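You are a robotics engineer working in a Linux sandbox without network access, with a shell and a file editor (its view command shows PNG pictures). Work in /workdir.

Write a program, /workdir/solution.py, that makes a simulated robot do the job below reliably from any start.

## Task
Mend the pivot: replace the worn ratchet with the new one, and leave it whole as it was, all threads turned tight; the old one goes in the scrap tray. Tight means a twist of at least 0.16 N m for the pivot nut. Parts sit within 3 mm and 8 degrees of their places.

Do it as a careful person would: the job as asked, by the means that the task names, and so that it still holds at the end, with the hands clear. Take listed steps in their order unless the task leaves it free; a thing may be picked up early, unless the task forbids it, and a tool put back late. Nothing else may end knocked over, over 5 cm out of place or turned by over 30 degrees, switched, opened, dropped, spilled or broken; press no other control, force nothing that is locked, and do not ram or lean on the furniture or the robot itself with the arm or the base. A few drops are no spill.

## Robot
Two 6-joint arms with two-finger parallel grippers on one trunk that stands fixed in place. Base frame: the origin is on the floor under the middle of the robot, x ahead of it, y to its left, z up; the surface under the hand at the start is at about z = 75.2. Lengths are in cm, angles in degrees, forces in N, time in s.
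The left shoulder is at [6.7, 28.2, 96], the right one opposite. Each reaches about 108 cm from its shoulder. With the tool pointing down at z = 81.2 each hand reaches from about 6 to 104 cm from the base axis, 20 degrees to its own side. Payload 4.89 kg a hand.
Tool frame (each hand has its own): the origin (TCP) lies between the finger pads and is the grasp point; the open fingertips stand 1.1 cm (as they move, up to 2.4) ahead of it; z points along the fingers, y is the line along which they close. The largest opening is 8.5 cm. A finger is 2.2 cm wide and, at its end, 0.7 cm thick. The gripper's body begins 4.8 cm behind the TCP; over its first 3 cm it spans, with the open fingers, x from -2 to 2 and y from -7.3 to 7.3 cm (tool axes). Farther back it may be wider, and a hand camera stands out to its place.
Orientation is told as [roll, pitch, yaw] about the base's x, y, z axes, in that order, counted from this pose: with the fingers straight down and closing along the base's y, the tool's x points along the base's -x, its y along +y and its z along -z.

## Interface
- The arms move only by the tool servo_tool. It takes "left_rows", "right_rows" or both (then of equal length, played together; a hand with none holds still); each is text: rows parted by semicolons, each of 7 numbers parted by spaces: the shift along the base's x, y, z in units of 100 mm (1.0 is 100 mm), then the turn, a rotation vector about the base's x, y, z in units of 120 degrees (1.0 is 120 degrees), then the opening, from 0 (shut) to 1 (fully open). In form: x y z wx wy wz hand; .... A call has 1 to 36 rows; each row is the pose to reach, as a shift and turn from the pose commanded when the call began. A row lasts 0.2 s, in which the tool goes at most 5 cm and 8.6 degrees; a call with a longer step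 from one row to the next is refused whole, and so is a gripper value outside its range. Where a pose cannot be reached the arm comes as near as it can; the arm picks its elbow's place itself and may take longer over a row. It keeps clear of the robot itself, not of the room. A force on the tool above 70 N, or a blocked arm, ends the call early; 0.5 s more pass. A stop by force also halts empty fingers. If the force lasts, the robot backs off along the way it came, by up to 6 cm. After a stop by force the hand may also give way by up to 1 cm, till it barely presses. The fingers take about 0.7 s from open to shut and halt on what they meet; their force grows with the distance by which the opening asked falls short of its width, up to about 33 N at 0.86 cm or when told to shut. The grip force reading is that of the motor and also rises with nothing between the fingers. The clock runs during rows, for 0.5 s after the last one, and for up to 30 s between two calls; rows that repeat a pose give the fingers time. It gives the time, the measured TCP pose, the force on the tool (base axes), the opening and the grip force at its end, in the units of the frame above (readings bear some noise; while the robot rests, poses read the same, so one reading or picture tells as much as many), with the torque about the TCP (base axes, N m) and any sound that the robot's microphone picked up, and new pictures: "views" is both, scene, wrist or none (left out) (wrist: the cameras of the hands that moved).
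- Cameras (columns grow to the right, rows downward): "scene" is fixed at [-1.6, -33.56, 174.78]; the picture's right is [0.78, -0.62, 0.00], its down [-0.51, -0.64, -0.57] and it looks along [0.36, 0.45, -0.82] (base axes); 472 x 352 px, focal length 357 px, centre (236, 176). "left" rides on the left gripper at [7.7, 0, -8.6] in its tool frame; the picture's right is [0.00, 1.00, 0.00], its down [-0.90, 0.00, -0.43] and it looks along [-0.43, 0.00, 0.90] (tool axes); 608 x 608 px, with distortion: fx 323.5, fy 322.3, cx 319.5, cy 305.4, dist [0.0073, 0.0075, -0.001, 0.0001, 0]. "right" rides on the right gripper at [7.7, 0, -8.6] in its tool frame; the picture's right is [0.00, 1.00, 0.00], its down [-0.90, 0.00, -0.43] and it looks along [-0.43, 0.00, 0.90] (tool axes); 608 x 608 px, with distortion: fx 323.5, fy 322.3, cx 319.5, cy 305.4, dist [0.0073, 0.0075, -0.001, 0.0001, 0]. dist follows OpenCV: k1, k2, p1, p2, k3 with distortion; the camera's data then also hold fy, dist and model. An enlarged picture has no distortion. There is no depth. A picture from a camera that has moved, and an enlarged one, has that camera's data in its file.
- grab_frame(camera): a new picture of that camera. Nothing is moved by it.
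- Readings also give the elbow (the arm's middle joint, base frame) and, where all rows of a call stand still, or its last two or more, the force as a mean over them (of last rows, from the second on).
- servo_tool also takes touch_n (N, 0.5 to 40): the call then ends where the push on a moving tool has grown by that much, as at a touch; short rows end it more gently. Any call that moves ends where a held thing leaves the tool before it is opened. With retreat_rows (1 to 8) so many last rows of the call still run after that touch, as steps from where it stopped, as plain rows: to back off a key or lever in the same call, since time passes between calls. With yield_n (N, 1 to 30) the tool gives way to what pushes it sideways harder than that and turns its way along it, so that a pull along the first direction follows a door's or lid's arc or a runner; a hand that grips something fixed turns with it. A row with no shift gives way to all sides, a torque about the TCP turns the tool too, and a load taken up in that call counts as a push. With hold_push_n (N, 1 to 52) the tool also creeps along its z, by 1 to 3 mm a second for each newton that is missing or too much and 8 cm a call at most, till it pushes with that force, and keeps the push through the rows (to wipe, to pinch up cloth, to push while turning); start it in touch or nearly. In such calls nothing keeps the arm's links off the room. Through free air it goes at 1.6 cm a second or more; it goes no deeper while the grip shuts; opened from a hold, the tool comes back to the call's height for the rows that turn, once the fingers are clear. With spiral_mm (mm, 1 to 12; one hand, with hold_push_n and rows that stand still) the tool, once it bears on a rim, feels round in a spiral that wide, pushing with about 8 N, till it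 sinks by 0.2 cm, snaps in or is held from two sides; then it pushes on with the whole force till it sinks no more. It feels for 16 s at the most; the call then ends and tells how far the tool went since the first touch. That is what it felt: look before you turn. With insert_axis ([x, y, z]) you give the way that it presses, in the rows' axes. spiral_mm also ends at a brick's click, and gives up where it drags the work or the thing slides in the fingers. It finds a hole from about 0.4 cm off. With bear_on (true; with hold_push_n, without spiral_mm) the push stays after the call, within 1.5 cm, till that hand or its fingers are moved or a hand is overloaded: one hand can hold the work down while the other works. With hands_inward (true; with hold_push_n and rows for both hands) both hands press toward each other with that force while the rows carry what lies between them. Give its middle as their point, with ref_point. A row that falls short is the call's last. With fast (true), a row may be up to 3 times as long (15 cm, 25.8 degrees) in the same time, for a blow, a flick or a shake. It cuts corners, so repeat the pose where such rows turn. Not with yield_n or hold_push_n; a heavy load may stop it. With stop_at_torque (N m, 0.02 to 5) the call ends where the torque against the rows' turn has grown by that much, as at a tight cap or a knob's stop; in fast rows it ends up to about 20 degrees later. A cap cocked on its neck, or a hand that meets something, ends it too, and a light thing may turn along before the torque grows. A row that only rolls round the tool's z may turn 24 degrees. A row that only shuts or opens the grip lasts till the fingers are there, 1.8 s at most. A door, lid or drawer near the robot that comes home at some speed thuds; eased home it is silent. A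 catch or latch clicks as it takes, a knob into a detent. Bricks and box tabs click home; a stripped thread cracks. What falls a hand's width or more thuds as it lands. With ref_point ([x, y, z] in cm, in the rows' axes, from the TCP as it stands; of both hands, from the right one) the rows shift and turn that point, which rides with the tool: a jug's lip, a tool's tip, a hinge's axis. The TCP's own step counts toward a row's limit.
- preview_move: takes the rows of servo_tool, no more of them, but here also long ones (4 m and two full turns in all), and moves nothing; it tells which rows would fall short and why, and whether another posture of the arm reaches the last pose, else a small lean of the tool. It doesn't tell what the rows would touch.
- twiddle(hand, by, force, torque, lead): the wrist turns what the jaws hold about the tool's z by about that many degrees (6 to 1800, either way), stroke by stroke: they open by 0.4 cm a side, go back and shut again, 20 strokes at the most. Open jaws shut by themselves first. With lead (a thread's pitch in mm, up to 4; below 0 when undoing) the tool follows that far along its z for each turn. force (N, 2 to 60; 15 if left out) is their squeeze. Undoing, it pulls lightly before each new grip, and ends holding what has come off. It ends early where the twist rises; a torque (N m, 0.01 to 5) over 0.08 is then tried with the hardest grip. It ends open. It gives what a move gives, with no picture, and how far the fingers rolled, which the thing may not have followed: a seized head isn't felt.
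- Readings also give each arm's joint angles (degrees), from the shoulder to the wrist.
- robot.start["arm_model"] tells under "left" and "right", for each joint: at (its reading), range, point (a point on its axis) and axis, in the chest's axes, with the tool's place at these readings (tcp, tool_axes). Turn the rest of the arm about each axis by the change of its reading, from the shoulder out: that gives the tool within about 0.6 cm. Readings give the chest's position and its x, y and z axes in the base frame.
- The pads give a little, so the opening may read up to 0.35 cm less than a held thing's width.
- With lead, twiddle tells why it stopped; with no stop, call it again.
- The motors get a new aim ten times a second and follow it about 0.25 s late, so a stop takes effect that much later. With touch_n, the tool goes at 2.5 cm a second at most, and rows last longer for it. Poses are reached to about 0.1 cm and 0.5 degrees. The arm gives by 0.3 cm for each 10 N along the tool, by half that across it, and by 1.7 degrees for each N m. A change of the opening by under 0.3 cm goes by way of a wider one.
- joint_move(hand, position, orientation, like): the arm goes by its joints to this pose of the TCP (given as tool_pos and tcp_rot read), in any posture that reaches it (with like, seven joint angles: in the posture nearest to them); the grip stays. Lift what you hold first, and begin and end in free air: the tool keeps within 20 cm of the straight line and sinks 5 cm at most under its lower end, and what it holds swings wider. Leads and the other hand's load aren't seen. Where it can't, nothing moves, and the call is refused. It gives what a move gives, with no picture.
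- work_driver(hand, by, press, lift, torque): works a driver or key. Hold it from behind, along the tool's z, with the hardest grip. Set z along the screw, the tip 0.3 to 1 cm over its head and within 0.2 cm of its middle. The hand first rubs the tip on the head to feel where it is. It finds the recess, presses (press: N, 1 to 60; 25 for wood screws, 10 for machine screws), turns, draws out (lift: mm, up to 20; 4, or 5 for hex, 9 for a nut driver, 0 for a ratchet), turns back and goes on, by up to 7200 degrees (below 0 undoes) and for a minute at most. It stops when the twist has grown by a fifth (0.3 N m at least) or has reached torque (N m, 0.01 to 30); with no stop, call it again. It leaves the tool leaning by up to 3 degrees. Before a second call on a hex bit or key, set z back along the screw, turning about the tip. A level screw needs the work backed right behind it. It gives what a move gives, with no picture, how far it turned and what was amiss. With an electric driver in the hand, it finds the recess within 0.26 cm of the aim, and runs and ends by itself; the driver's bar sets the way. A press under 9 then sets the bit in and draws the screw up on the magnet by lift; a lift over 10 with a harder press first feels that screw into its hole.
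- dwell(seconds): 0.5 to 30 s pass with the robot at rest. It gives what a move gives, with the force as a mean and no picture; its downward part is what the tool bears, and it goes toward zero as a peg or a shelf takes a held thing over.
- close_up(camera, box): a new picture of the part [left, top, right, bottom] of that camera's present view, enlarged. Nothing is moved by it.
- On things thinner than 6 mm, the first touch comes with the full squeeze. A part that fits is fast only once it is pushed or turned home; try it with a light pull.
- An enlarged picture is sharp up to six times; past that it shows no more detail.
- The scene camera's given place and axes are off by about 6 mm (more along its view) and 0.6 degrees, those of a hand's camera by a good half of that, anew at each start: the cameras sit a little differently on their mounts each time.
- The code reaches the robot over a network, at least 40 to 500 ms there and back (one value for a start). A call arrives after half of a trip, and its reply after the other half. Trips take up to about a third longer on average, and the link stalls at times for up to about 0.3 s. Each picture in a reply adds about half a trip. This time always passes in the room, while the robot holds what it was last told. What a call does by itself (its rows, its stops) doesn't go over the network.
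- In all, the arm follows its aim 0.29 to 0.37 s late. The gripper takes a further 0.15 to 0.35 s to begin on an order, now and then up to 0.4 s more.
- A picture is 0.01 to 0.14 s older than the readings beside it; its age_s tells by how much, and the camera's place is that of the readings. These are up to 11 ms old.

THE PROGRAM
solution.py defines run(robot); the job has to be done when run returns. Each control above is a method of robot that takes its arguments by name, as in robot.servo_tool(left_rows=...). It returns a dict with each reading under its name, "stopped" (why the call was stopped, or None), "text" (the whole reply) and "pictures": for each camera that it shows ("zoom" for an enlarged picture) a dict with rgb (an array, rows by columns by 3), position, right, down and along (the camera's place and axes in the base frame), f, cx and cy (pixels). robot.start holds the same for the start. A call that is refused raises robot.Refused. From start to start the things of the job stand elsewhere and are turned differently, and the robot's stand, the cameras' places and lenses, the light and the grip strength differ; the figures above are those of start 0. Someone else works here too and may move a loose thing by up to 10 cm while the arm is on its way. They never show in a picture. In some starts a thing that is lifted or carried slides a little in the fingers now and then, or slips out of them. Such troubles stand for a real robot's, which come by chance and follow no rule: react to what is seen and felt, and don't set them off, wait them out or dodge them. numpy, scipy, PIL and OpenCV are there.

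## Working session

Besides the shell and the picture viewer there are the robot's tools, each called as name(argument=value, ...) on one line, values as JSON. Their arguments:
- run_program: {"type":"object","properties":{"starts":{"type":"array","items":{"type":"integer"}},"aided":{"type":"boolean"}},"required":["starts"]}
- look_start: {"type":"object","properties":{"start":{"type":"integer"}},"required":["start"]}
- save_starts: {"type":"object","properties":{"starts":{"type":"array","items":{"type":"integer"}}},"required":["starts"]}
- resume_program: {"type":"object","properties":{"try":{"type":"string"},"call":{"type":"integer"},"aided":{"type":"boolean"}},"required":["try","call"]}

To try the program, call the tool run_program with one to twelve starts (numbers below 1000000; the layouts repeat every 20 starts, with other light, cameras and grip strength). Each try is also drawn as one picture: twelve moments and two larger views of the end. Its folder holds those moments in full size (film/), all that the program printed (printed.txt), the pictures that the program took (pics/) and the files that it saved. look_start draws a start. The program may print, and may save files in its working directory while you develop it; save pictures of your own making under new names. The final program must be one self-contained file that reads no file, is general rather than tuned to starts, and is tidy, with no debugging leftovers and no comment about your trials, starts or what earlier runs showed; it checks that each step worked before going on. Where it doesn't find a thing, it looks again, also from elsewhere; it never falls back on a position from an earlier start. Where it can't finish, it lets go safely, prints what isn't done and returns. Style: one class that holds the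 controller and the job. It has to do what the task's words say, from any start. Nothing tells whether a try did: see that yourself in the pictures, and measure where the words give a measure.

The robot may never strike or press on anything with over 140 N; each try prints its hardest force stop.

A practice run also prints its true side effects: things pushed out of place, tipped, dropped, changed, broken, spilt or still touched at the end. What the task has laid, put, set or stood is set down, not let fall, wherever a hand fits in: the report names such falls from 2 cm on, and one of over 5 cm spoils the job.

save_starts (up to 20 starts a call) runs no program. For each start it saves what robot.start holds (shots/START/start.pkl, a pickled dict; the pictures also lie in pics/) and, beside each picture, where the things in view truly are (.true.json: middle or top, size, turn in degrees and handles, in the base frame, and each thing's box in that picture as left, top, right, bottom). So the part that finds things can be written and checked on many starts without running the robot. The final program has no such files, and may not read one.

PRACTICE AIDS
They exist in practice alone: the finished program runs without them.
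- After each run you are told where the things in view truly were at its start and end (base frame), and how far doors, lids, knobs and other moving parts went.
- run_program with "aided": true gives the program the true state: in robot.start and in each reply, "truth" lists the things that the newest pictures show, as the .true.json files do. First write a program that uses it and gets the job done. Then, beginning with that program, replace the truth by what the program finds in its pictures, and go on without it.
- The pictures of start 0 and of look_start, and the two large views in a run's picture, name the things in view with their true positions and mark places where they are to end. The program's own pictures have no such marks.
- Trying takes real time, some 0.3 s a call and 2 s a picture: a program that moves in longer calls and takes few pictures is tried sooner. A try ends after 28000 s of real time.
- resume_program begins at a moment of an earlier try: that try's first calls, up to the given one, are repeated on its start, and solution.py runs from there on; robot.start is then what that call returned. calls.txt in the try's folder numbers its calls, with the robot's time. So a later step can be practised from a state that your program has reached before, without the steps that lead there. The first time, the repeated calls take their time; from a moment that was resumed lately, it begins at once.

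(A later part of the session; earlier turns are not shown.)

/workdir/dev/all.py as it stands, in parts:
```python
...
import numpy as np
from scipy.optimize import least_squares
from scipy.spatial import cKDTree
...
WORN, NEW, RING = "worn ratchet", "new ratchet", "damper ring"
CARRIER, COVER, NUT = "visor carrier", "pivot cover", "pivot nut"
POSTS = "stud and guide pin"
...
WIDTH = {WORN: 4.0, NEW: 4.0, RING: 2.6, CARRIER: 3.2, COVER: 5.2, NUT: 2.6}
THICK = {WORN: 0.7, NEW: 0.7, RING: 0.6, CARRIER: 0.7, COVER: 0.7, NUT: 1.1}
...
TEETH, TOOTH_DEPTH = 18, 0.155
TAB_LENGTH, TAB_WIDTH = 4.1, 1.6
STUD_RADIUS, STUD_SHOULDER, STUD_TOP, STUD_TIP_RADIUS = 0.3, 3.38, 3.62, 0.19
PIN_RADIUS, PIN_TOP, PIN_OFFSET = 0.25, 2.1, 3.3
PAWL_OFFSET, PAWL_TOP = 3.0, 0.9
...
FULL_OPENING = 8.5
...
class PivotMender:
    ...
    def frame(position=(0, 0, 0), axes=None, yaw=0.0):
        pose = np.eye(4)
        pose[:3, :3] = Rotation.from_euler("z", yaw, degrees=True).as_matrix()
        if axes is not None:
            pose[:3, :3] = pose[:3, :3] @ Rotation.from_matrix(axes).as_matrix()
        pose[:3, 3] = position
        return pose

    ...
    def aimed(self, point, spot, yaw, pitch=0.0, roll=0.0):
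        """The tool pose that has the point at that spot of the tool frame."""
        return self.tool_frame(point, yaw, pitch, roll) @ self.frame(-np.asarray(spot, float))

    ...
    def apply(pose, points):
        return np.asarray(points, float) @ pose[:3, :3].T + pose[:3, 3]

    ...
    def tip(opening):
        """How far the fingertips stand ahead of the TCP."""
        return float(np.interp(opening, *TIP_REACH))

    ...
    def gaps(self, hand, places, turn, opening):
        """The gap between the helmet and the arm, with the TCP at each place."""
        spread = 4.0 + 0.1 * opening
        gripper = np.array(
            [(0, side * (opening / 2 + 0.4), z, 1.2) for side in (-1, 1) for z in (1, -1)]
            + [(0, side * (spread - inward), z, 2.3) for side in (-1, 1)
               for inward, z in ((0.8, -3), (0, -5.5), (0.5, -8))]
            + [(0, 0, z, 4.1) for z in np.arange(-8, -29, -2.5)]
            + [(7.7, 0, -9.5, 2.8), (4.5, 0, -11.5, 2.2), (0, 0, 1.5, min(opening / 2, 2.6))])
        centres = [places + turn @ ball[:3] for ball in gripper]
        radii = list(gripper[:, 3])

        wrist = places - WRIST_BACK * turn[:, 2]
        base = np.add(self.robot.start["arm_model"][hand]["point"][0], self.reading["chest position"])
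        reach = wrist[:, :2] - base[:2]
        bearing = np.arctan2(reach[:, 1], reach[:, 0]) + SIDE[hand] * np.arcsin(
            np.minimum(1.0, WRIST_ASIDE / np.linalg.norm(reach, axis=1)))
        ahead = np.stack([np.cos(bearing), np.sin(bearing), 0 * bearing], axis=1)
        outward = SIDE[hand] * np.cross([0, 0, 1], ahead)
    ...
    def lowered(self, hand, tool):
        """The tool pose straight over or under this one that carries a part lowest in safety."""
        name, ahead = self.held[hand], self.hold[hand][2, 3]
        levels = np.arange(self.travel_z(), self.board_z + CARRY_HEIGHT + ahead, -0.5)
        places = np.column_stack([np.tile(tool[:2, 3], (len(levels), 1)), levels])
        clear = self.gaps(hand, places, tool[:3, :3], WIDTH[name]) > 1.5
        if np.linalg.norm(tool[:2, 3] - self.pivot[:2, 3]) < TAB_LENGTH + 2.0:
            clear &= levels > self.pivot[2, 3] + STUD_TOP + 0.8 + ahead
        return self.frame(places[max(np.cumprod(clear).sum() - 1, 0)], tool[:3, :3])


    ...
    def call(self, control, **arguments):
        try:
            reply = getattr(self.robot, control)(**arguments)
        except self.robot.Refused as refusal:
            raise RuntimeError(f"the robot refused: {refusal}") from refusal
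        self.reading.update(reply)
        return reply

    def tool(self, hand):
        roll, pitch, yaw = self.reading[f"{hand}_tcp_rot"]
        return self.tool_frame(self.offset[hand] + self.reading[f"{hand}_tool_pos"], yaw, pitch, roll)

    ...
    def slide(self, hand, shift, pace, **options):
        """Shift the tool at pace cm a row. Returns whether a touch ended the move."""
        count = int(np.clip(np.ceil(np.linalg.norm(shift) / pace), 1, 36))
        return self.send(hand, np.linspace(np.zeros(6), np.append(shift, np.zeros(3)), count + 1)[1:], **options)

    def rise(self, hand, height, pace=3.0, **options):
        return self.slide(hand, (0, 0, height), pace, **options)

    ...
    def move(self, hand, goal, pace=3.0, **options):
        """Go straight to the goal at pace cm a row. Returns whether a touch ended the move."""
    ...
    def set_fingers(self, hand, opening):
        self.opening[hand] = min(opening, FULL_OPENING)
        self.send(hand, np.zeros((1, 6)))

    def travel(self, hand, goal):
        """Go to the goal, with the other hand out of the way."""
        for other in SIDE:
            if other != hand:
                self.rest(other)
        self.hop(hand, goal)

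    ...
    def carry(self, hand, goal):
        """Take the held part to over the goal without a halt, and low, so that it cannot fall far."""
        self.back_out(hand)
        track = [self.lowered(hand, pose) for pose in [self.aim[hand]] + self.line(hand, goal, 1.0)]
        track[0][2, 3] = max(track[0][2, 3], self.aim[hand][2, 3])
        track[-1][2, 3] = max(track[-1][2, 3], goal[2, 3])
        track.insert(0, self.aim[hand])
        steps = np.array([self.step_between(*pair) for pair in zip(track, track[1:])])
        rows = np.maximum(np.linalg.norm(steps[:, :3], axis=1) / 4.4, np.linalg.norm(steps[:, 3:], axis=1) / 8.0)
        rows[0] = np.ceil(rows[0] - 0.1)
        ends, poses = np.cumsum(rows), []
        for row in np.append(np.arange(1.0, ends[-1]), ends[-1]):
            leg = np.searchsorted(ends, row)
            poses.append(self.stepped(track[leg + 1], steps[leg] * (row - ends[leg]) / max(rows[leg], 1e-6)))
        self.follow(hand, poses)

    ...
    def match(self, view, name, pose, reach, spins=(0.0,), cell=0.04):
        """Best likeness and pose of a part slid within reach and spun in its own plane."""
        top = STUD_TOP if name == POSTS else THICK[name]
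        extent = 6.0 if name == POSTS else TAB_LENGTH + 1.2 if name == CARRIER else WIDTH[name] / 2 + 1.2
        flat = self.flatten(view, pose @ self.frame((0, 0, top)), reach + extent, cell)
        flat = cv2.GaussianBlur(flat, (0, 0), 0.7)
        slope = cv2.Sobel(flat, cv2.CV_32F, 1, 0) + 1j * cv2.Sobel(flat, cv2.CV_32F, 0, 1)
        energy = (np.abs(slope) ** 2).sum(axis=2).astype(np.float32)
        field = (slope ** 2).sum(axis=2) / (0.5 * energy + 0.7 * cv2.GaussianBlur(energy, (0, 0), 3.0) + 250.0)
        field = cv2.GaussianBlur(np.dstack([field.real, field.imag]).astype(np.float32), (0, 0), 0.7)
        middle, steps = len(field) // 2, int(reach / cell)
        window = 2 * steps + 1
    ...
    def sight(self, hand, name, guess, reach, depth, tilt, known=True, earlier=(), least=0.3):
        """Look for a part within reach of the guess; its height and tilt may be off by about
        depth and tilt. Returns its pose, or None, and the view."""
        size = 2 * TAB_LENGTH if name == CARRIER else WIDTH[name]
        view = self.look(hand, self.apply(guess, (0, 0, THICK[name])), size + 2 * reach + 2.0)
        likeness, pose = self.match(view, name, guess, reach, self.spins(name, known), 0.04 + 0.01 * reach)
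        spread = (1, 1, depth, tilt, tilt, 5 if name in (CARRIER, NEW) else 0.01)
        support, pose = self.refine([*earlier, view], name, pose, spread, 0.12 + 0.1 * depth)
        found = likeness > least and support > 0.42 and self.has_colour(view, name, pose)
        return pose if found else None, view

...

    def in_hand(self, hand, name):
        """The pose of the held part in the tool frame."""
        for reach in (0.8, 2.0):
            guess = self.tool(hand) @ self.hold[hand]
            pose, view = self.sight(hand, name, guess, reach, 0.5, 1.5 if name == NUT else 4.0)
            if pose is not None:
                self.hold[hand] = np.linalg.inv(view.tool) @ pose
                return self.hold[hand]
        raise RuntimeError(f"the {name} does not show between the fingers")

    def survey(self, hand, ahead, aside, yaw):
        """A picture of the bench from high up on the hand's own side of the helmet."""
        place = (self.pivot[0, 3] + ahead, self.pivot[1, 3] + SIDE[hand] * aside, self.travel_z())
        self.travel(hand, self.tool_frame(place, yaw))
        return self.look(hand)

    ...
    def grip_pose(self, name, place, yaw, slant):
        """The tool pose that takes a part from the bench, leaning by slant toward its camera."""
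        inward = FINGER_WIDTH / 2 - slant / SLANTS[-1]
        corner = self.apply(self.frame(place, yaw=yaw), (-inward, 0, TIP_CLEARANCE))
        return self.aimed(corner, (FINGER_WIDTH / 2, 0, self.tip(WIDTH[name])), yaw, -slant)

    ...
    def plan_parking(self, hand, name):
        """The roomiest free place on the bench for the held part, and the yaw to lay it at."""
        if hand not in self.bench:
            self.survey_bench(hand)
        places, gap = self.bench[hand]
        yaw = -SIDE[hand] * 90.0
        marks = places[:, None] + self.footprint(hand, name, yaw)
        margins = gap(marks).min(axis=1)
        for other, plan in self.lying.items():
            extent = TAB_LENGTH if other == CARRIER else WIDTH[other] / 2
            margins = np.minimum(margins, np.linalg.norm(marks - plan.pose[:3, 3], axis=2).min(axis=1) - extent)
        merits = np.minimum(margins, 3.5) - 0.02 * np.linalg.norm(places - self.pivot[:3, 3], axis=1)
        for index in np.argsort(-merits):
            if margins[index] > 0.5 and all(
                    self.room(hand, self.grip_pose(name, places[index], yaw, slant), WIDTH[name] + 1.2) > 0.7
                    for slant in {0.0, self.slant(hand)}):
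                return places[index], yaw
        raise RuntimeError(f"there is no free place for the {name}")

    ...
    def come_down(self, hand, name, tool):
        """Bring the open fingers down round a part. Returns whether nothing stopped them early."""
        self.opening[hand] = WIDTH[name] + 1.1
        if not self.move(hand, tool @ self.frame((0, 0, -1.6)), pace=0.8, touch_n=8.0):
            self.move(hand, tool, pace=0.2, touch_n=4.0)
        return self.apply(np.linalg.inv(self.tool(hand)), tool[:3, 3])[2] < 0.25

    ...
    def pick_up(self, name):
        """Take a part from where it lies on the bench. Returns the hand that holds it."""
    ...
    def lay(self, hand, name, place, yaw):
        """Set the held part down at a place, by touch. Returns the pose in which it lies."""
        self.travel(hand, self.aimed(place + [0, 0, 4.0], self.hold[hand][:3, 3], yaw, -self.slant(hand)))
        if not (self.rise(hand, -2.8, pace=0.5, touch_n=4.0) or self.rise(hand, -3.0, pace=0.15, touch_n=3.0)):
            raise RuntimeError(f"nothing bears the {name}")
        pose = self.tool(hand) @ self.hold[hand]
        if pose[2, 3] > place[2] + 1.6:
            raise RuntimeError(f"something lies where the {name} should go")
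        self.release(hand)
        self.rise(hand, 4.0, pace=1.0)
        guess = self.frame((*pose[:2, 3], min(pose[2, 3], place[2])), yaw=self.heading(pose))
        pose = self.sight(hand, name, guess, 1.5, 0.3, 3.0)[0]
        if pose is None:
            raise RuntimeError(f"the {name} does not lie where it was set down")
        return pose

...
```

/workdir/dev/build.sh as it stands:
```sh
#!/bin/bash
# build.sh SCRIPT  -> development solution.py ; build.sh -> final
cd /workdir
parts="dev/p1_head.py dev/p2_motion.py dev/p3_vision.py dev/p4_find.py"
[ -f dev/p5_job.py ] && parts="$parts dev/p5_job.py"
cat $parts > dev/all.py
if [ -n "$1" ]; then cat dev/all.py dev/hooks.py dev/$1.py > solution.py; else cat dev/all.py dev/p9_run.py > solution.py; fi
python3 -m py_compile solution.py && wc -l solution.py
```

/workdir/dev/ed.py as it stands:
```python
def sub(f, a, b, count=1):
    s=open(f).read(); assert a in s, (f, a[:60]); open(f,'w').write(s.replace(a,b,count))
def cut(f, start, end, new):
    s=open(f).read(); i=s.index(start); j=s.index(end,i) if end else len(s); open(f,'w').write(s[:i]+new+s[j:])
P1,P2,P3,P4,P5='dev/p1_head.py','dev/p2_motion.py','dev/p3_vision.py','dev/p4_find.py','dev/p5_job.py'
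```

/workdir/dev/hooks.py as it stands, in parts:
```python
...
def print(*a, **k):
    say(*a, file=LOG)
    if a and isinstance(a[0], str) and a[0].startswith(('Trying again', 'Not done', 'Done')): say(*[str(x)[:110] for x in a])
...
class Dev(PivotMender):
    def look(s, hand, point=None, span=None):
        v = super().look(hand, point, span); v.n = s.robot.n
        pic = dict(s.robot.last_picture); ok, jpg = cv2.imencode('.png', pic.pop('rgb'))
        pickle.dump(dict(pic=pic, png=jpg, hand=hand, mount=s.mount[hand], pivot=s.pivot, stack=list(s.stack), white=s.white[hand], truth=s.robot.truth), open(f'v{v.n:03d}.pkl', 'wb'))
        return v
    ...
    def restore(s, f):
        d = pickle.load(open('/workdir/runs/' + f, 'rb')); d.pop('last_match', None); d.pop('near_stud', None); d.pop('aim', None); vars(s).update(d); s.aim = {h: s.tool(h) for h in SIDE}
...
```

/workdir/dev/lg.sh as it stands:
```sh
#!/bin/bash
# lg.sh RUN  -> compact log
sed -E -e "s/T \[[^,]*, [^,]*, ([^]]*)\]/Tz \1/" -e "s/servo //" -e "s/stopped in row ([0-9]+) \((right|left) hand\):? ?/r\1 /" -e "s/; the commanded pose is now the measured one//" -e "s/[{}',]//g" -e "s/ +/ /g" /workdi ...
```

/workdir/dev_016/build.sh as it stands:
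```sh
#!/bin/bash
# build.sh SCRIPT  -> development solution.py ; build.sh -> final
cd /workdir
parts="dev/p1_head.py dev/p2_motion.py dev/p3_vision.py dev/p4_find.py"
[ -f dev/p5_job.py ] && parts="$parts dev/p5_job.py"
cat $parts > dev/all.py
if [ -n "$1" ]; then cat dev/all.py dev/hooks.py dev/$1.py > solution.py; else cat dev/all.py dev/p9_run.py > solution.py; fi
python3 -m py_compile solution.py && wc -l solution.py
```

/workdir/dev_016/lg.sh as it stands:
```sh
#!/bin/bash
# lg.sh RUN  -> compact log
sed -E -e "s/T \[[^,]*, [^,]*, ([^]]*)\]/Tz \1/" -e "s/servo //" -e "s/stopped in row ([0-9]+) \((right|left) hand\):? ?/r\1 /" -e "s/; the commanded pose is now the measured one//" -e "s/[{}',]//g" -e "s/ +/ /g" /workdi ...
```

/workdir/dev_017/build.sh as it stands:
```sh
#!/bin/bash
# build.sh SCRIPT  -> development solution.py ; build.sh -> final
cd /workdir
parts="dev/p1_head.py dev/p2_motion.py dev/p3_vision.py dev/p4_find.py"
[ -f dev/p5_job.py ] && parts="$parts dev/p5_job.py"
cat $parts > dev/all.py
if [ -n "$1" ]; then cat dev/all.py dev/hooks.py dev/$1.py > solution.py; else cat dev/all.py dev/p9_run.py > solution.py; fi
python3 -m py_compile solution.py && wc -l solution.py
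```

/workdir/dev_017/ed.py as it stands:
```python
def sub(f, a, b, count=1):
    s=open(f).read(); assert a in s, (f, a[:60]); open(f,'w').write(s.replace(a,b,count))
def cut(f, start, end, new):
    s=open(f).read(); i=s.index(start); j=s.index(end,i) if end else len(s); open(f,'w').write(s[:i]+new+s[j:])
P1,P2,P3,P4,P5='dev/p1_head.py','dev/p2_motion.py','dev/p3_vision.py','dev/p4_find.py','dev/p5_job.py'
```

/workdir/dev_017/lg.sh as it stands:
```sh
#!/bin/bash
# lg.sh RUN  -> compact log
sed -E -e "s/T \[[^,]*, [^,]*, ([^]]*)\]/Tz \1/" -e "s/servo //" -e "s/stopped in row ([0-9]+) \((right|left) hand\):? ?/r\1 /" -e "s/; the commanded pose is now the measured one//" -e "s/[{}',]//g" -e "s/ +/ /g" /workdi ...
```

View /workdir/v/a.png

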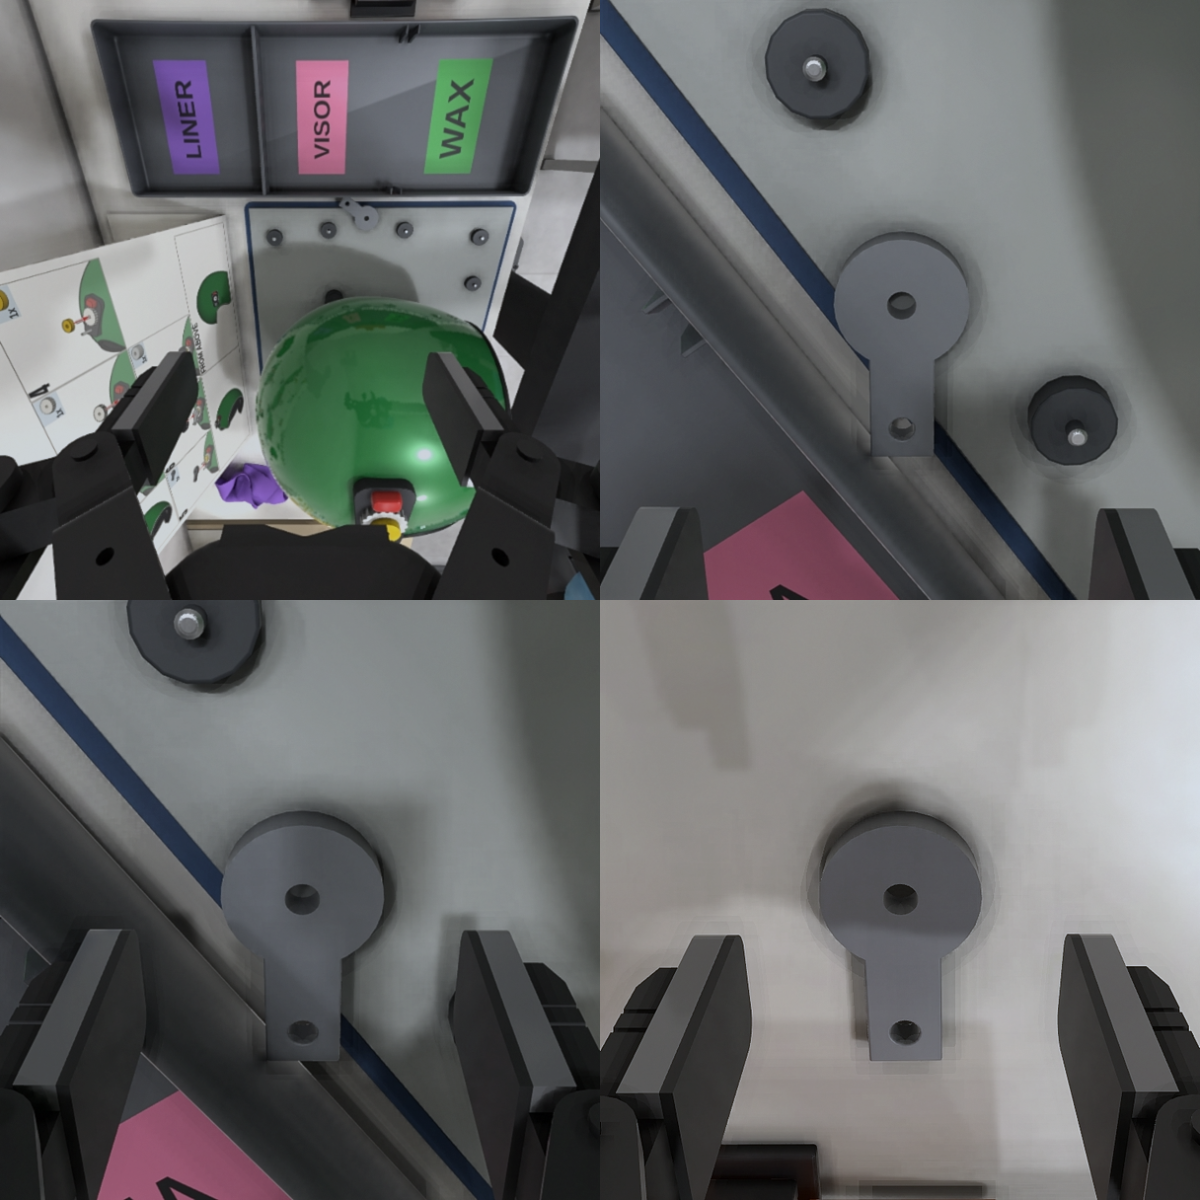

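View /workdir/runs/019_start2/film.png

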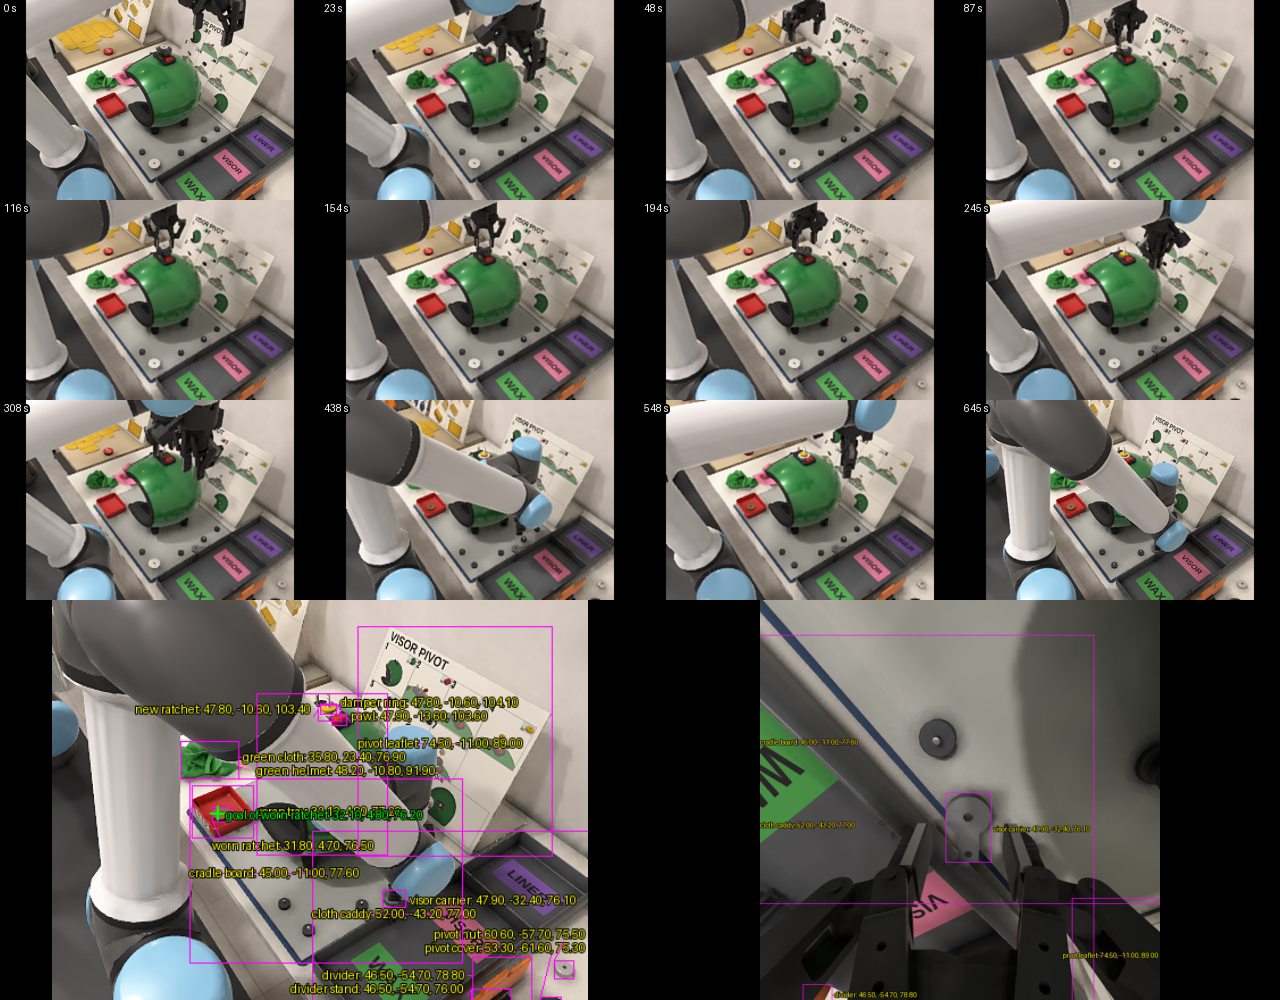

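```bash
cd /workdir; dev/lg.sh 019_start8 200 | awk '/step 9/{f=1} f' | grep -v "^#.* r .*g 0\.[0-9] $" | head -90
```

```text
===== step 9: put on the visor carrier
 see v[200] stud and guide pin: match 0.76 support 0.83 [ 47.776 4.409 103.073] hd 90.6 tilt [1.1 1. ] 
 see v[203] visor carrier: match 1.03 support 0.83 [ 55.715 -49.226 74.992] hd 91.0 tilt [0.1 0.6] (truth [55.8 -48.0 75.3] -89.0 0)
#204 t=479 r [55.81 -49.27 80.38] [-0.1 0.1 89.7] F [-0.3 0.5 -0.5] Tz 0.0 o 5.2 g 0.1 touch_n: 8.0 
 see v[203 205] visor carrier: match 0.13 support 0.19 [ 55.359 -49.277 75.034] hd 100.7 tilt [-0.7 -0.2] (truth [52.0 -57.0 75.3] -88.0 0)
 see v[207] visor carrier: match 0.07 support 0.07 [ 56.01 -48.156 74.865] hd 108.1 tilt [-0.4 1.2] (truth [52.0 -57.0 75.3] -88.0 0)
Trying again: the visor carrier is not where it was.
 see v[211] visor carrier: match 0.87 support 0.76 [ 51.885 -58.274 75.159] hd 93.2 tilt [-1.2 0.9] (truth [52.0 -57.0 75.3] -88.0 0)
 plan visor carrier [ 4.109 -62.683 -27.914] right 93.16741516466931 0.0
 see v[213] stud and guide pin: match 0.75 support 0.89 [ 47.756 4.451 103.073] hd 90.6 tilt [1.1 1. ] 
 see v[216] visor carrier: match 0.98 support 0.81 [ 51.885 -58.278 75.024] hd 92.8 tilt [-0.3 0.5] (truth [52.0 -57.0 75.3] -88.0 0)
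#217 t=515 r [51.9 -58.29 80.33] [0.1 0.1 93.0] F [0.6 0.1 -0.6] Tz -0.04 o 5.18 g 0.1 touch_n: 8.0 
 see v[216 218] visor carrier: match 1.01 support 0.82 [ 51.876 -58.286 75.048] hd 92.8 tilt [0.2 0.6] (truth [52.0 -57.0 75.3] -88.0 0)
#219 t=517 r [52.05 -58.32 78.97] [0.1 0.0 93.0] F [-0.1 1.0 0.2] Tz -0.01 o 4.28 g 0.1 touch_n: 8.0 
#220 t=520 r [52.0 -58.27 77.49] [0.1 0.0 93.0] F [0.6 -0.7 0.5] Tz -0.02 o 4.28 g 0.1 touch_n: 4.0 
#221 t=521 r [52.0 -58.26 77.51] [0.1 0.0 93.0] F [-0.1 0.4 0.6] Tz 0.04 o 3.18 g 33.6 
#222 t=524 r [51.95 -58.39 79.22] [0.1 0.0 93.0] F [-0.2 0.1 -0.1] Tz 0.01 o 3.18 g 33.6 touch_n: 8.0 
#223 t=530 r [47.74 4.98 110.36] [1.2 0.9 90.9] F [-0.3 0.6 -0.6] Tz -0.01 o 2.94 g 33.9 
#224 t=531 r [47.87 4.76 110.34] [1.2 0.9 90.9] F [0.4 -0.3 0.1] Tz 0.01 o 2.94 g 33.7 
 see v[225] visor carrier: match 0.20 support 0.30 [ 47.969 3.836 108.108] hd 70.6 tilt [0.2 2. ] in tool [-0.967 -0.237 -2.269] hd -20.4 tilt [1.1 0.9] (truth [48.3 3.6 106.8] 138.0 113)
 see v[226] visor carrier: match 0.50 support 0.43 [ 47.74 3.555 107.685] hd 98.6 tilt [0.9 0.1] in tool [-1.237 -0.013 -2.701] hd 7.6 tilt [-0.8 0.3] (truth [48.3 3.6 106.8] 138.0 113)
#227 t=534 r [48.11 5.59 110.16] [0.4 1.4 82.9] F [-0.6 -3.7 4.5] Tz -0.03 o 2.94 g 33.8 
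#228 t=535 r [48.19 5.52 110.16] [0.5 1.4 82.9] F [0.8 -3.0 -0.1] Tz 0.04 o 2.94 g 32.9 touch_n: 3.0 STOP r3 touch 
#229 t=537 r [48.17 5.57 110.14] [0.9 1.2 82.9] F [0.3 -2.5 0.6] Tz -0.04 o 2.94 g 33.5 touch_n: 5.0 STOP r4 touch 
#230 t=538 r [48.16 5.6 110.49] [0.9 1.2 82.9] F [-0.7 -2.0 -0.2] Tz 0.01 o 2.94 g 34.1 touch_n: 8.0 
#231 t=540 r [48.04 9.06 112.19] [0.1 0.0 90.6] F [-0.4 -0.7 -0.4] Tz 0.0 o 2.94 g 34.0 
#232 t=541 r [47.91 9.07 112.19] [0.1 0.0 90.6] F [0.9 -0.7 0.0] Tz 0.0 o 2.94 g 34.2 
 see v[233] stud and guide pin: match 0.66 support 0.82 [ 47.843 4.442 103.071] hd 91.6 tilt [1.1 1. ] 
#234 t=543 r [48.32 5.88 110.64] [0.5 1.1 84.3] F [1.8 0.5 0.0] Tz 0.0 o 2.94 g 34.0 
#235 t=544 r [48.27 5.83 110.65] [0.5 1.1 84.3] F [1.7 -0.1 1.0] Tz 0.04 o 2.94 g 33.9 
 see v[236] visor carrier: match 0.44 support 0.54 [ 48.025 4.883 107.553] hd 80.2 tilt [ 2.1 -2.4] in tool [-0.96 0.013 -3.141] hd -4.1 tilt [-3.1 -1.8] (truth [48.6 4.5 107.2] 130.0 114)
#237 t=546 r [47.89 5.67 110.48] [1.1 0.6 95.6] F [-0.4 3.5 4.8] Tz 0.0 o 2.94 g 33.5 
#238 t=547 r [47.88 5.54 110.52] [1.1 0.4 95.7] F [-0.3 2.8 2.0] Tz -0.01 o 2.94 g 34.0 touch_n: 3.0 STOP r3 touch 
#239 t=549 r [47.97 5.56 110.56] [1.0 0.5 95.7] F [0.6 0.5 1.6] Tz 0.01 o 2.94 g 34.4 touch_n: 5.0 STOP r4 touch 
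#240 t=550 r [48.13 5.52 110.93] [1.3 0.8 95.7] F [2.2 -0.5 1.3] Tz 0.02 o 2.94 g 34.1 touch_n: 8.0 
#241 t=551 r [48.08 8.82 112.06] [0.3 0.3 91.9] F [1.1 0.2 -0.2] Tz 0.01 o 2.94 g 33.6 
#242 t=552 r [48.01 8.94 112.12] [0.3 0.3 91.4] F [-0.7 -0.2 -0.1] Tz 0.02 o 2.94 g 34.0 
 see v[243] stud and guide pin: match 0.78 support 0.79 [ 47.846 4.436 103.071] hd 91.7 tilt [1.1 1. ] 
#244 t=554 r [48.01 5.39 110.96] [1.2 0.9 95.7] F [-0.6 0.6 0.3] Tz 0.02 o 2.94 g 33.4 
#245 t=555 r [48.0 5.41 110.95] [1.3 0.9 95.7] F [0.3 -0.4 0.1] Tz -0.03 o 2.94 g 34.2 
 see v[246] visor carrier: match 0.39 support 0.48 [ 47.826 4.444 107.851] hd 80.1 tilt [10.5 -0.8] in tool [-0.971 0.102 -3.116] hd -15.6 tilt [-2.7 -9.1] (truth [48.6 4.2 107.5] 141.0 114)
#247 t=557 r [47.85 5.34 110.31] [1.3 1.0 107.4] F [0.7 -2.0 2.8] Tz 0.01 o 2.94 g 33.8 
#248 t=559 r [47.89 5.36 110.06] [1.2 1.2 107.5] F [1.0 -2.9 -0.1] Tz 0.05 o 2.94 g 33.9 touch_n: 3.0 STOP r5 touch 
#249 t=560 r [47.85 5.34 110.05] [1.3 0.9 107.5] F [1.2 -2.5 0.2] Tz 0.05 o 2.94 g 34.1 touch_n: 5.0 STOP r4 touch 
#250 t=562 r [47.78 5.43 110.96] [1.3 0.7 107.5] F [-0.9 -0.5 -0.4] Tz 0.02 o 2.94 g 33.5 touch_n: 8.0 
Trying again: the visor carrier does not go on the stud.
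 parking visor carrier [ 16.415 -54.553 -27.248] 90.0
#251 t=567 r [64.43 -49.19 87.44] [0.0 -0.1 89.9] F [-1.1 -0.2 -1.0] Tz 0.02 o 1.97 g 1.9 
#252 t=568 r [64.41 -49.14 87.48] [-0.1 -0.1 90.0] F [-0.2 0.6 -0.2] Tz 0.01 o 0.0 g 27.4 touch_n: 8.0 STOP r1 the held thing left the tool 
Trying again: r1 the held thing left the tool.
 see v[257] visor carrier: match 0.85 support 0.79 [ 64.949 -52.898 75.047] hd 42.9 tilt [ 1. -0.] (truth [66.1 -52.1 75.3] -137.0 0)
 plan visor carrier [ 17.103 -57.334 -28.025] right 42.864223502537016 0.0
 see v[259] stud and guide pin: match 0.74 support 0.89 [ 47.831 4.415 103.072] hd 91.7 tilt [1.1 1. ] 
 see v[263] visor carrier: match 0.94 support 0.82 [ 65.044 -52.876 75.006] hd 43.3 tilt [ 0.8 -0.1] (truth [66.1 -52.1 75.3] -137.0 0)
#264 t=605 r [65.15 -52.78 80.48] [-0.1 0.1 42.8] F [0.2 0.0 0.0] Tz 0.0 o 5.18 g 0.1 touch_n: 8.0 
 see v[263 265] visor carrier: match 1.02 support 0.84 [ 65.051 -52.874 74.988] hd 43.2 tilt [ 0.6 -0.1] (truth [66.1 -52.1 75.3] -137.0 0)
#266 t=607 r [65.17 -52.77 78.98] [-0.2 0.1 42.8] F [0.1 -0.5 -0.6] Tz 0.0 o 4.32 g 0.1 touch_n: 8.0 
#267 t=610 r [65.05 -52.95 77.26] [-0.1 0.1 42.8] F [0.2 -0.6 -0.4] Tz 0.02 o 4.27 g 0.1 touch_n: 4.0 
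#268 t=612 r [65.08 -53.0 77.35] [-0.1 0.1 42.9] F [-0.2 0.3 3.2] Tz 0.01 o 3.22 g 33.4 
#269 t=614 r [65.14 -52.93 79.15] [-0.1 0.1 42.9] F [-0.5 -0.6 -0.8] Tz 0.03 o 3.22 g 33.9 touch_n: 8.0 
#270 t=620 r [48.06 4.6 110.2] [1.1 0.7 91.1] F [-0.1 0.7 -0.1] Tz 0.0 o 3.13 g 34.2 
#271 t=621 r [48.07 4.48 110.19] [1.1 0.7 91.6] F [-1.0 0.1 -1.2] Tz -0.02 o 3.13 g 33.9 
 see v[272] visor carrier: match 0.86 support 0.88 [ 47.892 4.575 107.916] hd 80.9 tilt [1.4 2.9] in tool [ 0.081 0.001 -2.303] hd -10.8 tilt [ 2.2 -0.4] (truth [48.2 5.8 108.2] -99.0 3)
#273 t=623 r [47.99 4.32 109.58] [1.1 0.7 102.6] F [-0.2 -0.1 0.4] Tz 0.02 o 3.13 g 33.7 
#274 t=630 r [47.96 4.32 106.66] [1.1 0.7 102.5] F [0.8 1.0 0.9] Tz -0.03 o 3.13 g 33.6 touch_n: 3.0 STOP r27 touch 
 fitted visor carrier seat 1.3 [-0.037 0.053 1.31 ]
 see v[279] visor carrier: match 0.70 support 0.79 [ 47.803 4.451 104.354] hd 89.8 tilt [1.7 1.1] (truth [47.9 5.7 104.7] -91.0 2)
== state279 real 1301s stack [new ratchet damper ring visor carrier] held right: None left: None pivot [ 47.779 4.429 103.073] hd 91.7 tilt [1.1 1. ]
===== step 10: put on the pivot cover
 see v[281] stud and guide pin: match 0.63 support 0.89 [ 47.857 4.461 103.071] hd 91.7 tilt [1.1 1. ] 
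 see v[284] pivot cover: match 0.77 support 0.89 [ 44.246 -47.784 75.007] hd 89.8 tilt [0.3 0.1] (truth [44.4 -47.8 75.3] -90.0 0)
#285 t=652 r [44.18 -47.79 80.14] [0.1 0.0 90.0] F [-0.3 -0.4 -0.2] Tz -0.03 o 7.23 g 0.0 touch_n: 8.0 
 see v[284 286] pivot cover: match 0.96 support 0.84 [ 44.262 -47.785 75.005] hd 89.8 tilt [-0. -0.] (truth [44.4 -47.8 75.3] -90.0 0)
#287 t=654 r [44.25 -47.73 78.73] [0.1 0.0 90.1] F [0.1 0.2 0.2] Tz 0.01 o 6.32 g 0.0 touch_n: 8.0 
#288 t=657 r [44.37 -47.79 77.05] [0.1 0.0 90.0] F [0.1 -1.0 -0.5] Tz -0.03 o 6.32 g 0.0 touch_n: 4.0 
#289 t=659 r [44.35 -47.78 77.07] [0.0 0.0 90.1] F [-0.6 0.2 -0.2] Tz 0.01 o 5.2 g 33.3 
#290 t=661 r [44.29 -47.82 78.88] [0.0 0.0 90.1] F [-0.4 0.4 -0.5] Tz 0.01 o 5.2 g 33.5 touch_n: 8.0 
#291 t=667 r [48.09 4.64 109.83] [1.3 0.9 91.5] F [-0.8 -0.3 -0.5] Tz 0.01 o 5.2 g 33.5 
#292 t=668 r [48.13 4.61 109.92] [1.2 0.9 91.5] F [-0.3 0.2 -0.8] Tz 0.01 o 5.2 g 33.5 
 see v[293] pivot cover: match 0.84 support 0.89 [ 47.977 4.566 107.876] hd 91.1 tilt [1.3 0.8] in tool [-0.049 -0.003 -2.087] hd -0.4 tilt [-0.1 -0.1] (truth [48.1 4.6 108.2] -88.0 2)
#294 t=670 r [48.15 4.61 109.13] [1.2 0.9 91.5] F [-0.4 -0.2 0.0] Tz -0.02 o 5.2 g 33.1 
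#295 t=675 r [48.02 4.53 107.1] [1.2 0.9 91.5] F [0.1 -0.7 0.1] Tz 0.02 o 5.2 g 33.2 touch_n: 3.0 STOP r21 touch 
 fitted pivot cover seat 2.0 [0.001 0.028 1.983]
 see v[299] pivot cover: match 0.74 support 0.84 [ 47.856 4.499 105.041] hd 91.7 tilt [1.6 1. ] (truth [48.0 4.5 105.4] -88.0 2)
== state299 real 1367s stack [new ratchet damper ring visor carrier pivot cover] held right: None left: None pivot [ 47.819 4.466 103.071] hd 91.7 tilt [1.1 1. ]
===== step 11: put on the nut and turn it tight
 see v[301] stud and guide pin: match 0.73 support 0.97 [ 47.871 4.429 103.071] hd 91.7 tilt [1.1 1. ] 
 see v[304] pivot nut: match 0.85 support 0.76 [ 60.772 -42.859 74.799] hd 89.9 tilt [0. 2.2] (truth [60.9 -42.9 75.5] 112.0 0)
#305 t=694 r [60.88 -42.95 80.27] [0.2 0.0 90.1] F [0.1 0.5 0.2] Tz 0.01 o 4.6 g 0.0 touch_n: 8.0 
 see v[304 306] pivot nut: match 0.87 support 0.73 [ 60.785 -42.954 75.033] hd 89.9 tilt [-0.2 2.9] (truth [60.9 -42.9 75.5] 112.0 0)
```

```bash
cd /workdir; grep -h "in tool" runs/019_start*/log.txt runs/017_start*/log.txt | sed -E 's/.*\] ([a-z ]+): match ([0-9.]+) support ([0-9.]+).*in tool (\[[^]]*\]).*, ([0-9]+)\)$/\1|\2|\3|\4|\5/' | grep '|' | python3 -c "
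import sys,collections
d=collections.defaultdict(list)
for l in sys.stdin:
    n,m,s,p,t=l.strip().split('|'); d[n,20<int(t)<160].append((float(m),float(s)))
for k,v in sorted(d.items()): print(k,len(v),'match',sorted(x[0] for x in v)[:4],max(x[0] for x in v),'support',sorted(x[1] for x in v)[:4],max(x[1] for x in v))
"; ls runs/019_start2/state*; grep -n "^20[0-5]" runs/019_start2/calls.txt | cut -c1-120
cat > dev/s7.py <<'EOF'
BUDGET = 60
def script(m):
    m.restore('019_start2/state193.pkl')
    hand = 'right'
    pose = m.lying.pop(CARRIER).pose
    for direction in ((0, 1, 0), (-0.7, -0.7, 0)):
        m.opening[hand] = FULL_OPENING
        m.travel(hand, m.aimed(pose[:3, 3], (0, 0, 13), 90.0))
        pose = m.sight(hand, CARRIER, pose, 4.0, 0.4, 2.0, known=False)[0]
        m.opening[hand] = 0.0
        top = m.apply(pose, (0, 0, 0.7))
        m.travel(hand, m.aimed(top, (0, 0, m.tip(0) + 1.0), 90.0))
        m.rise(hand, -2.0, pace=0.12, touch_n=2.0)
        m.rise(hand, -0.12, pace=0.12)
        m.slide(hand, 2.0 * np.array(direction), 0.25)
        m.rise(hand, 3.0)
    m.opening[hand] = FULL_OPENING
    m.travel(hand, m.aimed(pose[:3, 3], (0, 0, 13), 90.0))
    pose = m.sight(hand, CARRIER, pose, 4.0, 0.4, 2.0, known=False)[0]
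EOF
dev/build.sh s7
```

```text
('damper ring', False) 22 match [0.54, 0.59, 0.68, 0.69] 0.83 support [0.65, 0.72, 0.83, 0.84] 0.95
('new ratchet', False) 22 match [0.59, 0.62, 0.62, 0.71] 0.92 support [0.87, 0.89, 0.91, 0.91] 0.95
('pivot cover', False) 17 match [0.62, 0.66, 0.67, 0.73] 0.87 support [0.86, 0.86, 0.87, 0.87] 0.91
('pivot nut', False) 17 match [0.67, 0.67, 0.67, 0.68] 0.84 support [0.68, 0.69, 0.69, 0.69] 0.74
('visor carrier', False) 18 match [0.57, 0.6, 0.63, 0.63] 0.98 support [0.75, 0.76, 0.77, 0.77] 0.88
('visor carrier', True) 16 match [0.2, 0.25, 0.27, 0.27] 0.53 support [0.3, 0.4, 0.4, 0.4] 0.58
runs/019_start2/state022.pkl
runs/019_start2/state040.pkl
runs/019_start2/state043.pkl
runs/019_start2/state083.pkl
runs/019_start2/state099.pkl
runs/019_start2/state116.pkl
runs/019_start2/state131.pkl
runs/019_start2/state151.pkl
runs/019_start2/state172.pkl
runs/019_start2/state193.pkl
200:200 442.4 s close_up
201:201 443.9 s servo_tool
202:202 446.7 s servo_tool
203:203 451.1 s servo_tool
204:204 451.1 s grab_frame
205:205 458.0 s close_up
1433 solution.py
```

resume_program(try="019_start2", call=203, aided=true)

```text
start 2: the program ran to its end; ended at 443 s after 3 calls; force stops 1, the hardest at 79 N; side effects: caddy was pushed out of place; picture: runs/020_start2/film.png
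truly, at the start (base frame, cm): new ratchet middle [31.0, -29.0, 76.9], turned -90.0 degrees; visor carrier middle [47.9, -9.4, 104.7], turned -90.0 degrees; pivot cover middle [47.9, -10.6, 105.4], turned -90.0 degrees; pawl middle [47.9, -13.6, 103.6], turned -90.0 degrees; pivot nut middle [47.9, -10.5, 106.3], turned -90.0 degrees; worn ratchet middle [47.9, -10.6, 103.4], turned -90.0 degrees; scrap tray top [32.1, 4.8, 76.2], turned -90.0 degrees; green helmet middle [48.2, -10.8, 91.9], turned -90.0 degrees
truly, at the end (base frame, cm): new ratchet middle [31.0, -29.0, 76.9], turned -90.0 degrees; damper ring middle [31.9, 4.7, 77.2], turned -180.0 degrees; visor carrier middle [41.1, -77.3, 76.3], turned 172.0 degrees; pivot cover middle [53.3, -61.6, 75.3], turned -90.0 degrees; pawl middle [47.9, -13.6, 103.6], turned -89.0 degrees; pivot nut middle [60.4, -57.9, 75.5], turned -157.0 degrees; worn ratchet middle [31.9, 4.7, 76.5], turned -180.0 degrees; scrap tray top [32.1, 4.8, 76.2], turned -90.0 degrees; green helmet middle [48.2, -10.8, 91.9], turned -89.0 degrees; cloth caddy middle [50.2, -48.8, 77.0], turned -80.0 degrees; cradle board middle [45.0, -11.0, 77.6], turned -90.0 degrees; divider middle [46.6, -59.5, 78.8], turned 10.0 degrees; pivot leaflet middle [74.5, -11.0, 89.0], turned -90.0 degrees; scrap tray middle [32.1, 4.8, 77.2], turned -90.0 degrees; green cloth middle [35.8, 23.4, 76.9]
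EXC TypeError("'NoneType' object is not subscriptable")
real 6.978268384933472 clock 442.8 calls 3
```

```bash
cd /workdir; cat > /tmp/e.py <<'EOF'
exec(open('dev/ed.py').read())
sub(P1, 'from scipy.optimize', 'from scipy.ndimage import maximum_filter1d\nfrom scipy.optimize')
sub(P1, 'TAB_LENGTH, TAB_WIDTH = 4.1, 1.6\n', 'TAB_LENGTH, TAB_WIDTH = 4.1, 1.6\nEXTENT = {name: TAB_LENGTH if name == CARRIER else width / 2 for name, width in WIDTH.items()}\n')
sub(P1, '''(0, 0, 1.5, min(opening / 2, 2.6))])
''', '''(0, 0, 1.5, min(opening / 2, 2.6))]
            + [(*self.hold[hand][:3, 3], EXTENT[name]) for name in [self.held[hand]] if name])
''')
sub(P1, '< TAB_LENGTH + 2.0:', '< EXTENT[name] + 4.0:')
sub(P2, '''        track[0][2, 3] = max(track[0][2, 3], self.aim[hand][2, 3])
''', '''        for pose, level in zip(track, maximum_filter1d([pose[2, 3] for pose in track], 5)):
            pose[2, 3] = level
        track[0][2, 3] = max(track[0][2, 3], self.aim[hand][2, 3])
''')
sub(P3, "extent = 6.0 if name == POSTS else TAB_LENGTH + 1.2 if name == CARRIER else WIDTH[name] / 2 + 1.2", "extent = 6.0 if name == POSTS else EXTENT[name] + 1.2")
sub(P4, '''        size = 2 * TAB_LENGTH if name == CARRIER else WIDTH[name]
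        view = self.look(hand, self.apply(guess, (0, 0, THICK[name])), size + 2 * reach + 2.0)
''', '''        view = self.look(hand, self.apply(guess, (0, 0, THICK[name])), 2 * (EXTENT[name] + reach + 1.0))
''')
sub(P4, '''            extent = TAB_LENGTH if other == CARRIER else WIDTH[other] / 2
            margins = np.minimum(margins, np.linalg.norm(marks - plan.pose[:3, 3], axis=2).min(axis=1) - extent)
''', '''            distances = np.linalg.norm(marks - plan.pose[:3, 3], axis=2).min(axis=1)
            margins = np.minimum(margins, distances - EXTENT[other])
''')
cut(P4, '    def in_hand(self', '    def survey(self', '''    def in_hand(self, hand, name):
        """The pose of the held part in the tool frame. One that does not show level between
        the fingers is taken to hang as low as it can."""
        for reach in (0.8, 2.0):
            guess = self.tool(hand) @ self.hold[hand]
            pose, view = self.sight(hand, name, guess, reach, 0.5, 1.5 if name == NUT else 4.0,
                                    least=0.52 if name == CARRIER else 0.38)
            if pose is not None:
                self.hold[hand] = np.linalg.inv(view.tool) @ pose
                return self.hold[hand]
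        self.hold[hand][2, 3] = self.tip(WIDTH[name]) + EXTENT[name]
        raise RuntimeError(f"the {name} does not show level between the fingers")

''')
sub(P5, '''        if not (self.rise(hand, -2.8, pace=0.5, touch_n=4.0) or self.rise(hand, -3.0, pace=0.15, touch_n=3.0)):
''', '''        if not any(self.rise(hand, -depth, pace, touch_n=3.0) for depth, pace in ((2.8, 0.5), (3.0, 0.15), (4.0, 0.15))):
''')
sub(P5, '''        if pose[2, 3] > place[2] + 1.6:
''', '''        if pose[2, 3] > place[2] + 1.6:
            self.bench.pop(hand, None)
''')
sub(P5, "min(pose[2, 3], place[2]))", "np.clip(pose[2, 3], place[2] - 1.0, place[2]))")
EOF
python3 /tmp/e.py; ls runs/019_start0/state0*; cat > dev/s7.py <<'EOF'
BUDGET = 120
def script(m):
    m.restore('019_start0/state043.pkl')
    hand = 'right'; name = NEW
    P = m.pivot[:3, 3]
    m.pick_up(name)
    pose = m.lay(hand, name, np.array([P[0] - 1.0, P[1] - 21.0, m.board_z]), 90.0)
    # blocked grip: closing toward the wall
    m.travel(hand, m.grip_pose(name, pose[:3, 3], -10.0, 0) @ m.frame((0, 0, -4.5)))
    print('came down', m.come_down(hand, name, m.grip_pose(name, pose[:3, 3], -10.0, 0)))
    m.rise(hand, -0.3, pace=0.1)
    for _ in range(2):
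        o = m.call('dwell', seconds=0.5); F = np.array(o['right_ft_force']); T = np.array(o['right_wrist_torque'])
        print('line of action', 100 * np.cross(F, T) / (F @ F), F, T)
    m.rise(hand, 2.0)
    for direction in ((0, 1, 0), (-0.7, -0.7, 0)):
        m.opening[hand] = 0.0
        top = m.apply(pose, (0, 0, 0.7))
        m.move(hand, m.aimed(top, (0, 0, m.tip(0) + 3.0), -10.0))
        m.rise(hand, -4.0, pace=0.15, touch_n=2.0)
        m.rise(hand, -0.12, pace=0.12)
        m.slide(hand, 2.0 * np.array(direction), 0.25)
        m.rise(hand, 5.0)
        m.set_fingers(hand, 6.0)
        pose = m.sight(hand, name, pose, 3.0, 0.4, 2.0, known=False)[0]
EOF
dev/build.sh s7
```

```text
runs/019_start0/state021.pkl
runs/019_start0/state039.pkl
runs/019_start0/state042.pkl
runs/019_start0/state087.pkl
1447 solution.py
```

resume_program(try="019_start0", call=43, aided=true)

```text
start 0: the program ran to its end; ended at 78 s after 0 calls; force stops 0; side effects: none; picture: runs/021_start0/film.png
truly, at the start (base frame, cm): new ratchet middle [26.0, -14.0, 76.9], turned -90.0 degrees; visor carrier middle [42.9, 5.6, 104.7], turned -90.0 degrees; pivot cover middle [42.9, 4.4, 105.4], turned -90.0 degrees; pawl middle [42.9, 1.4, 103.6], turned -90.0 degrees; pivot nut middle [42.9, 4.5, 106.3], turned -90.0 degrees; worn ratchet middle [42.9, 4.4, 103.4], turned -90.0 degrees; scrap tray top [27.1, 19.8, 76.2], turned -90.0 degrees; green helmet middle [43.2, 4.2, 91.9], turned -90.0 degrees
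truly, at the end (base frame, cm): visor carrier middle [42.9, 5.6, 104.7], turned -90.0 degrees; pivot cover middle [42.9, 4.4, 105.4], turned -90.0 degrees; pawl middle [42.9, 1.4, 103.6], turned -90.0 degrees; pivot nut middle [42.9, 4.5, 106.3], turned -90.0 degrees; worn ratchet middle [42.9, 4.4, 103.4], turned -90.0 degrees; scrap tray top [27.1, 19.8, 76.2], turned -90.0 degrees; divider middle [41.5, -39.7, 78.8], turned 0.0 degrees; divider stand middle [41.5, -39.7, 76.0], turned -90.0 degrees; cloth caddy middle [47.0, -28.2, 77.0], turned -90.0 degrees; green helmet middle [43.2, 4.2, 91.9], turned -90.0 degrees; green cloth middle [30.8, 38.4, 76.9]; pink cloth middle [46.1, 36.2, 76.4]
EXC FileNotFoundError(2, 'No such file or directory')
real 0.20349335670471191 clock 0 calls 0
```

```bash
cd /workdir; sed -i 's/state043/state042/' dev/s7.py; dev/build.sh s7
```

```text
1447 solution.py
```

resume_program(try="019_start0", call=42, aided=true)

```text
start 0: the program ran to its end; ended at 119 s after 18 calls; force stops 0; side effects: helmet green is still touched; picture: runs/022_start0/film.png
truly, at the start (base frame, cm): new ratchet middle [26.0, -14.0, 76.9], turned -90.0 degrees; visor carrier middle [42.9, 5.6, 104.7], turned -90.0 degrees; pivot cover middle [42.9, 4.4, 105.4], turned -90.0 degrees; pawl middle [42.9, 1.4, 103.6], turned -90.0 degrees; pivot nut middle [42.9, 4.5, 106.3], turned -90.0 degrees; worn ratchet middle [42.9, 4.4, 103.4], turned -90.0 degrees; scrap tray top [27.1, 19.8, 76.2], turned -90.0 degrees; green helmet middle [43.2, 4.2, 91.9], turned -90.0 degrees
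truly, at the end (base frame, cm): new ratchet middle [41.9, -16.6, 76.1], turned -89.0 degrees; visor carrier middle [42.9, 5.6, 104.7], turned -90.0 degrees; pivot cover middle [42.9, 4.4, 105.4], turned -90.0 degrees; pawl middle [42.9, 1.4, 103.6], turned -90.0 degrees; pivot nut middle [42.9, 4.5, 106.3], turned -90.0 degrees; worn ratchet middle [42.9, 4.4, 103.4], turned -90.0 degrees; scrap tray top [27.1, 19.8, 76.2], turned -90.0 degrees; cloth caddy middle [47.0, -28.2, 77.0], turned -90.0 degrees; green helmet middle [43.2, 4.2, 91.9], turned -90.0 degrees; cradle board middle [40.0, 4.0, 77.6], turned -90.0 degrees; divider middle [41.5, -39.7, 78.8], turned 0.0 degrees; pivot leaflet middle [69.5, 4.0, 89.0], turned -90.0 degrees; scrap tray middle [27.1, 19.8, 77.2], turned -90.0 degrees; green cloth middle [30.8, 38.4, 76.9]; pink cloth middle [46.1, 36.2, 76.4]
EXC RuntimeError('the right hand met something on its way down')
real 51.50766897201538 clock 119.4 calls 18
```

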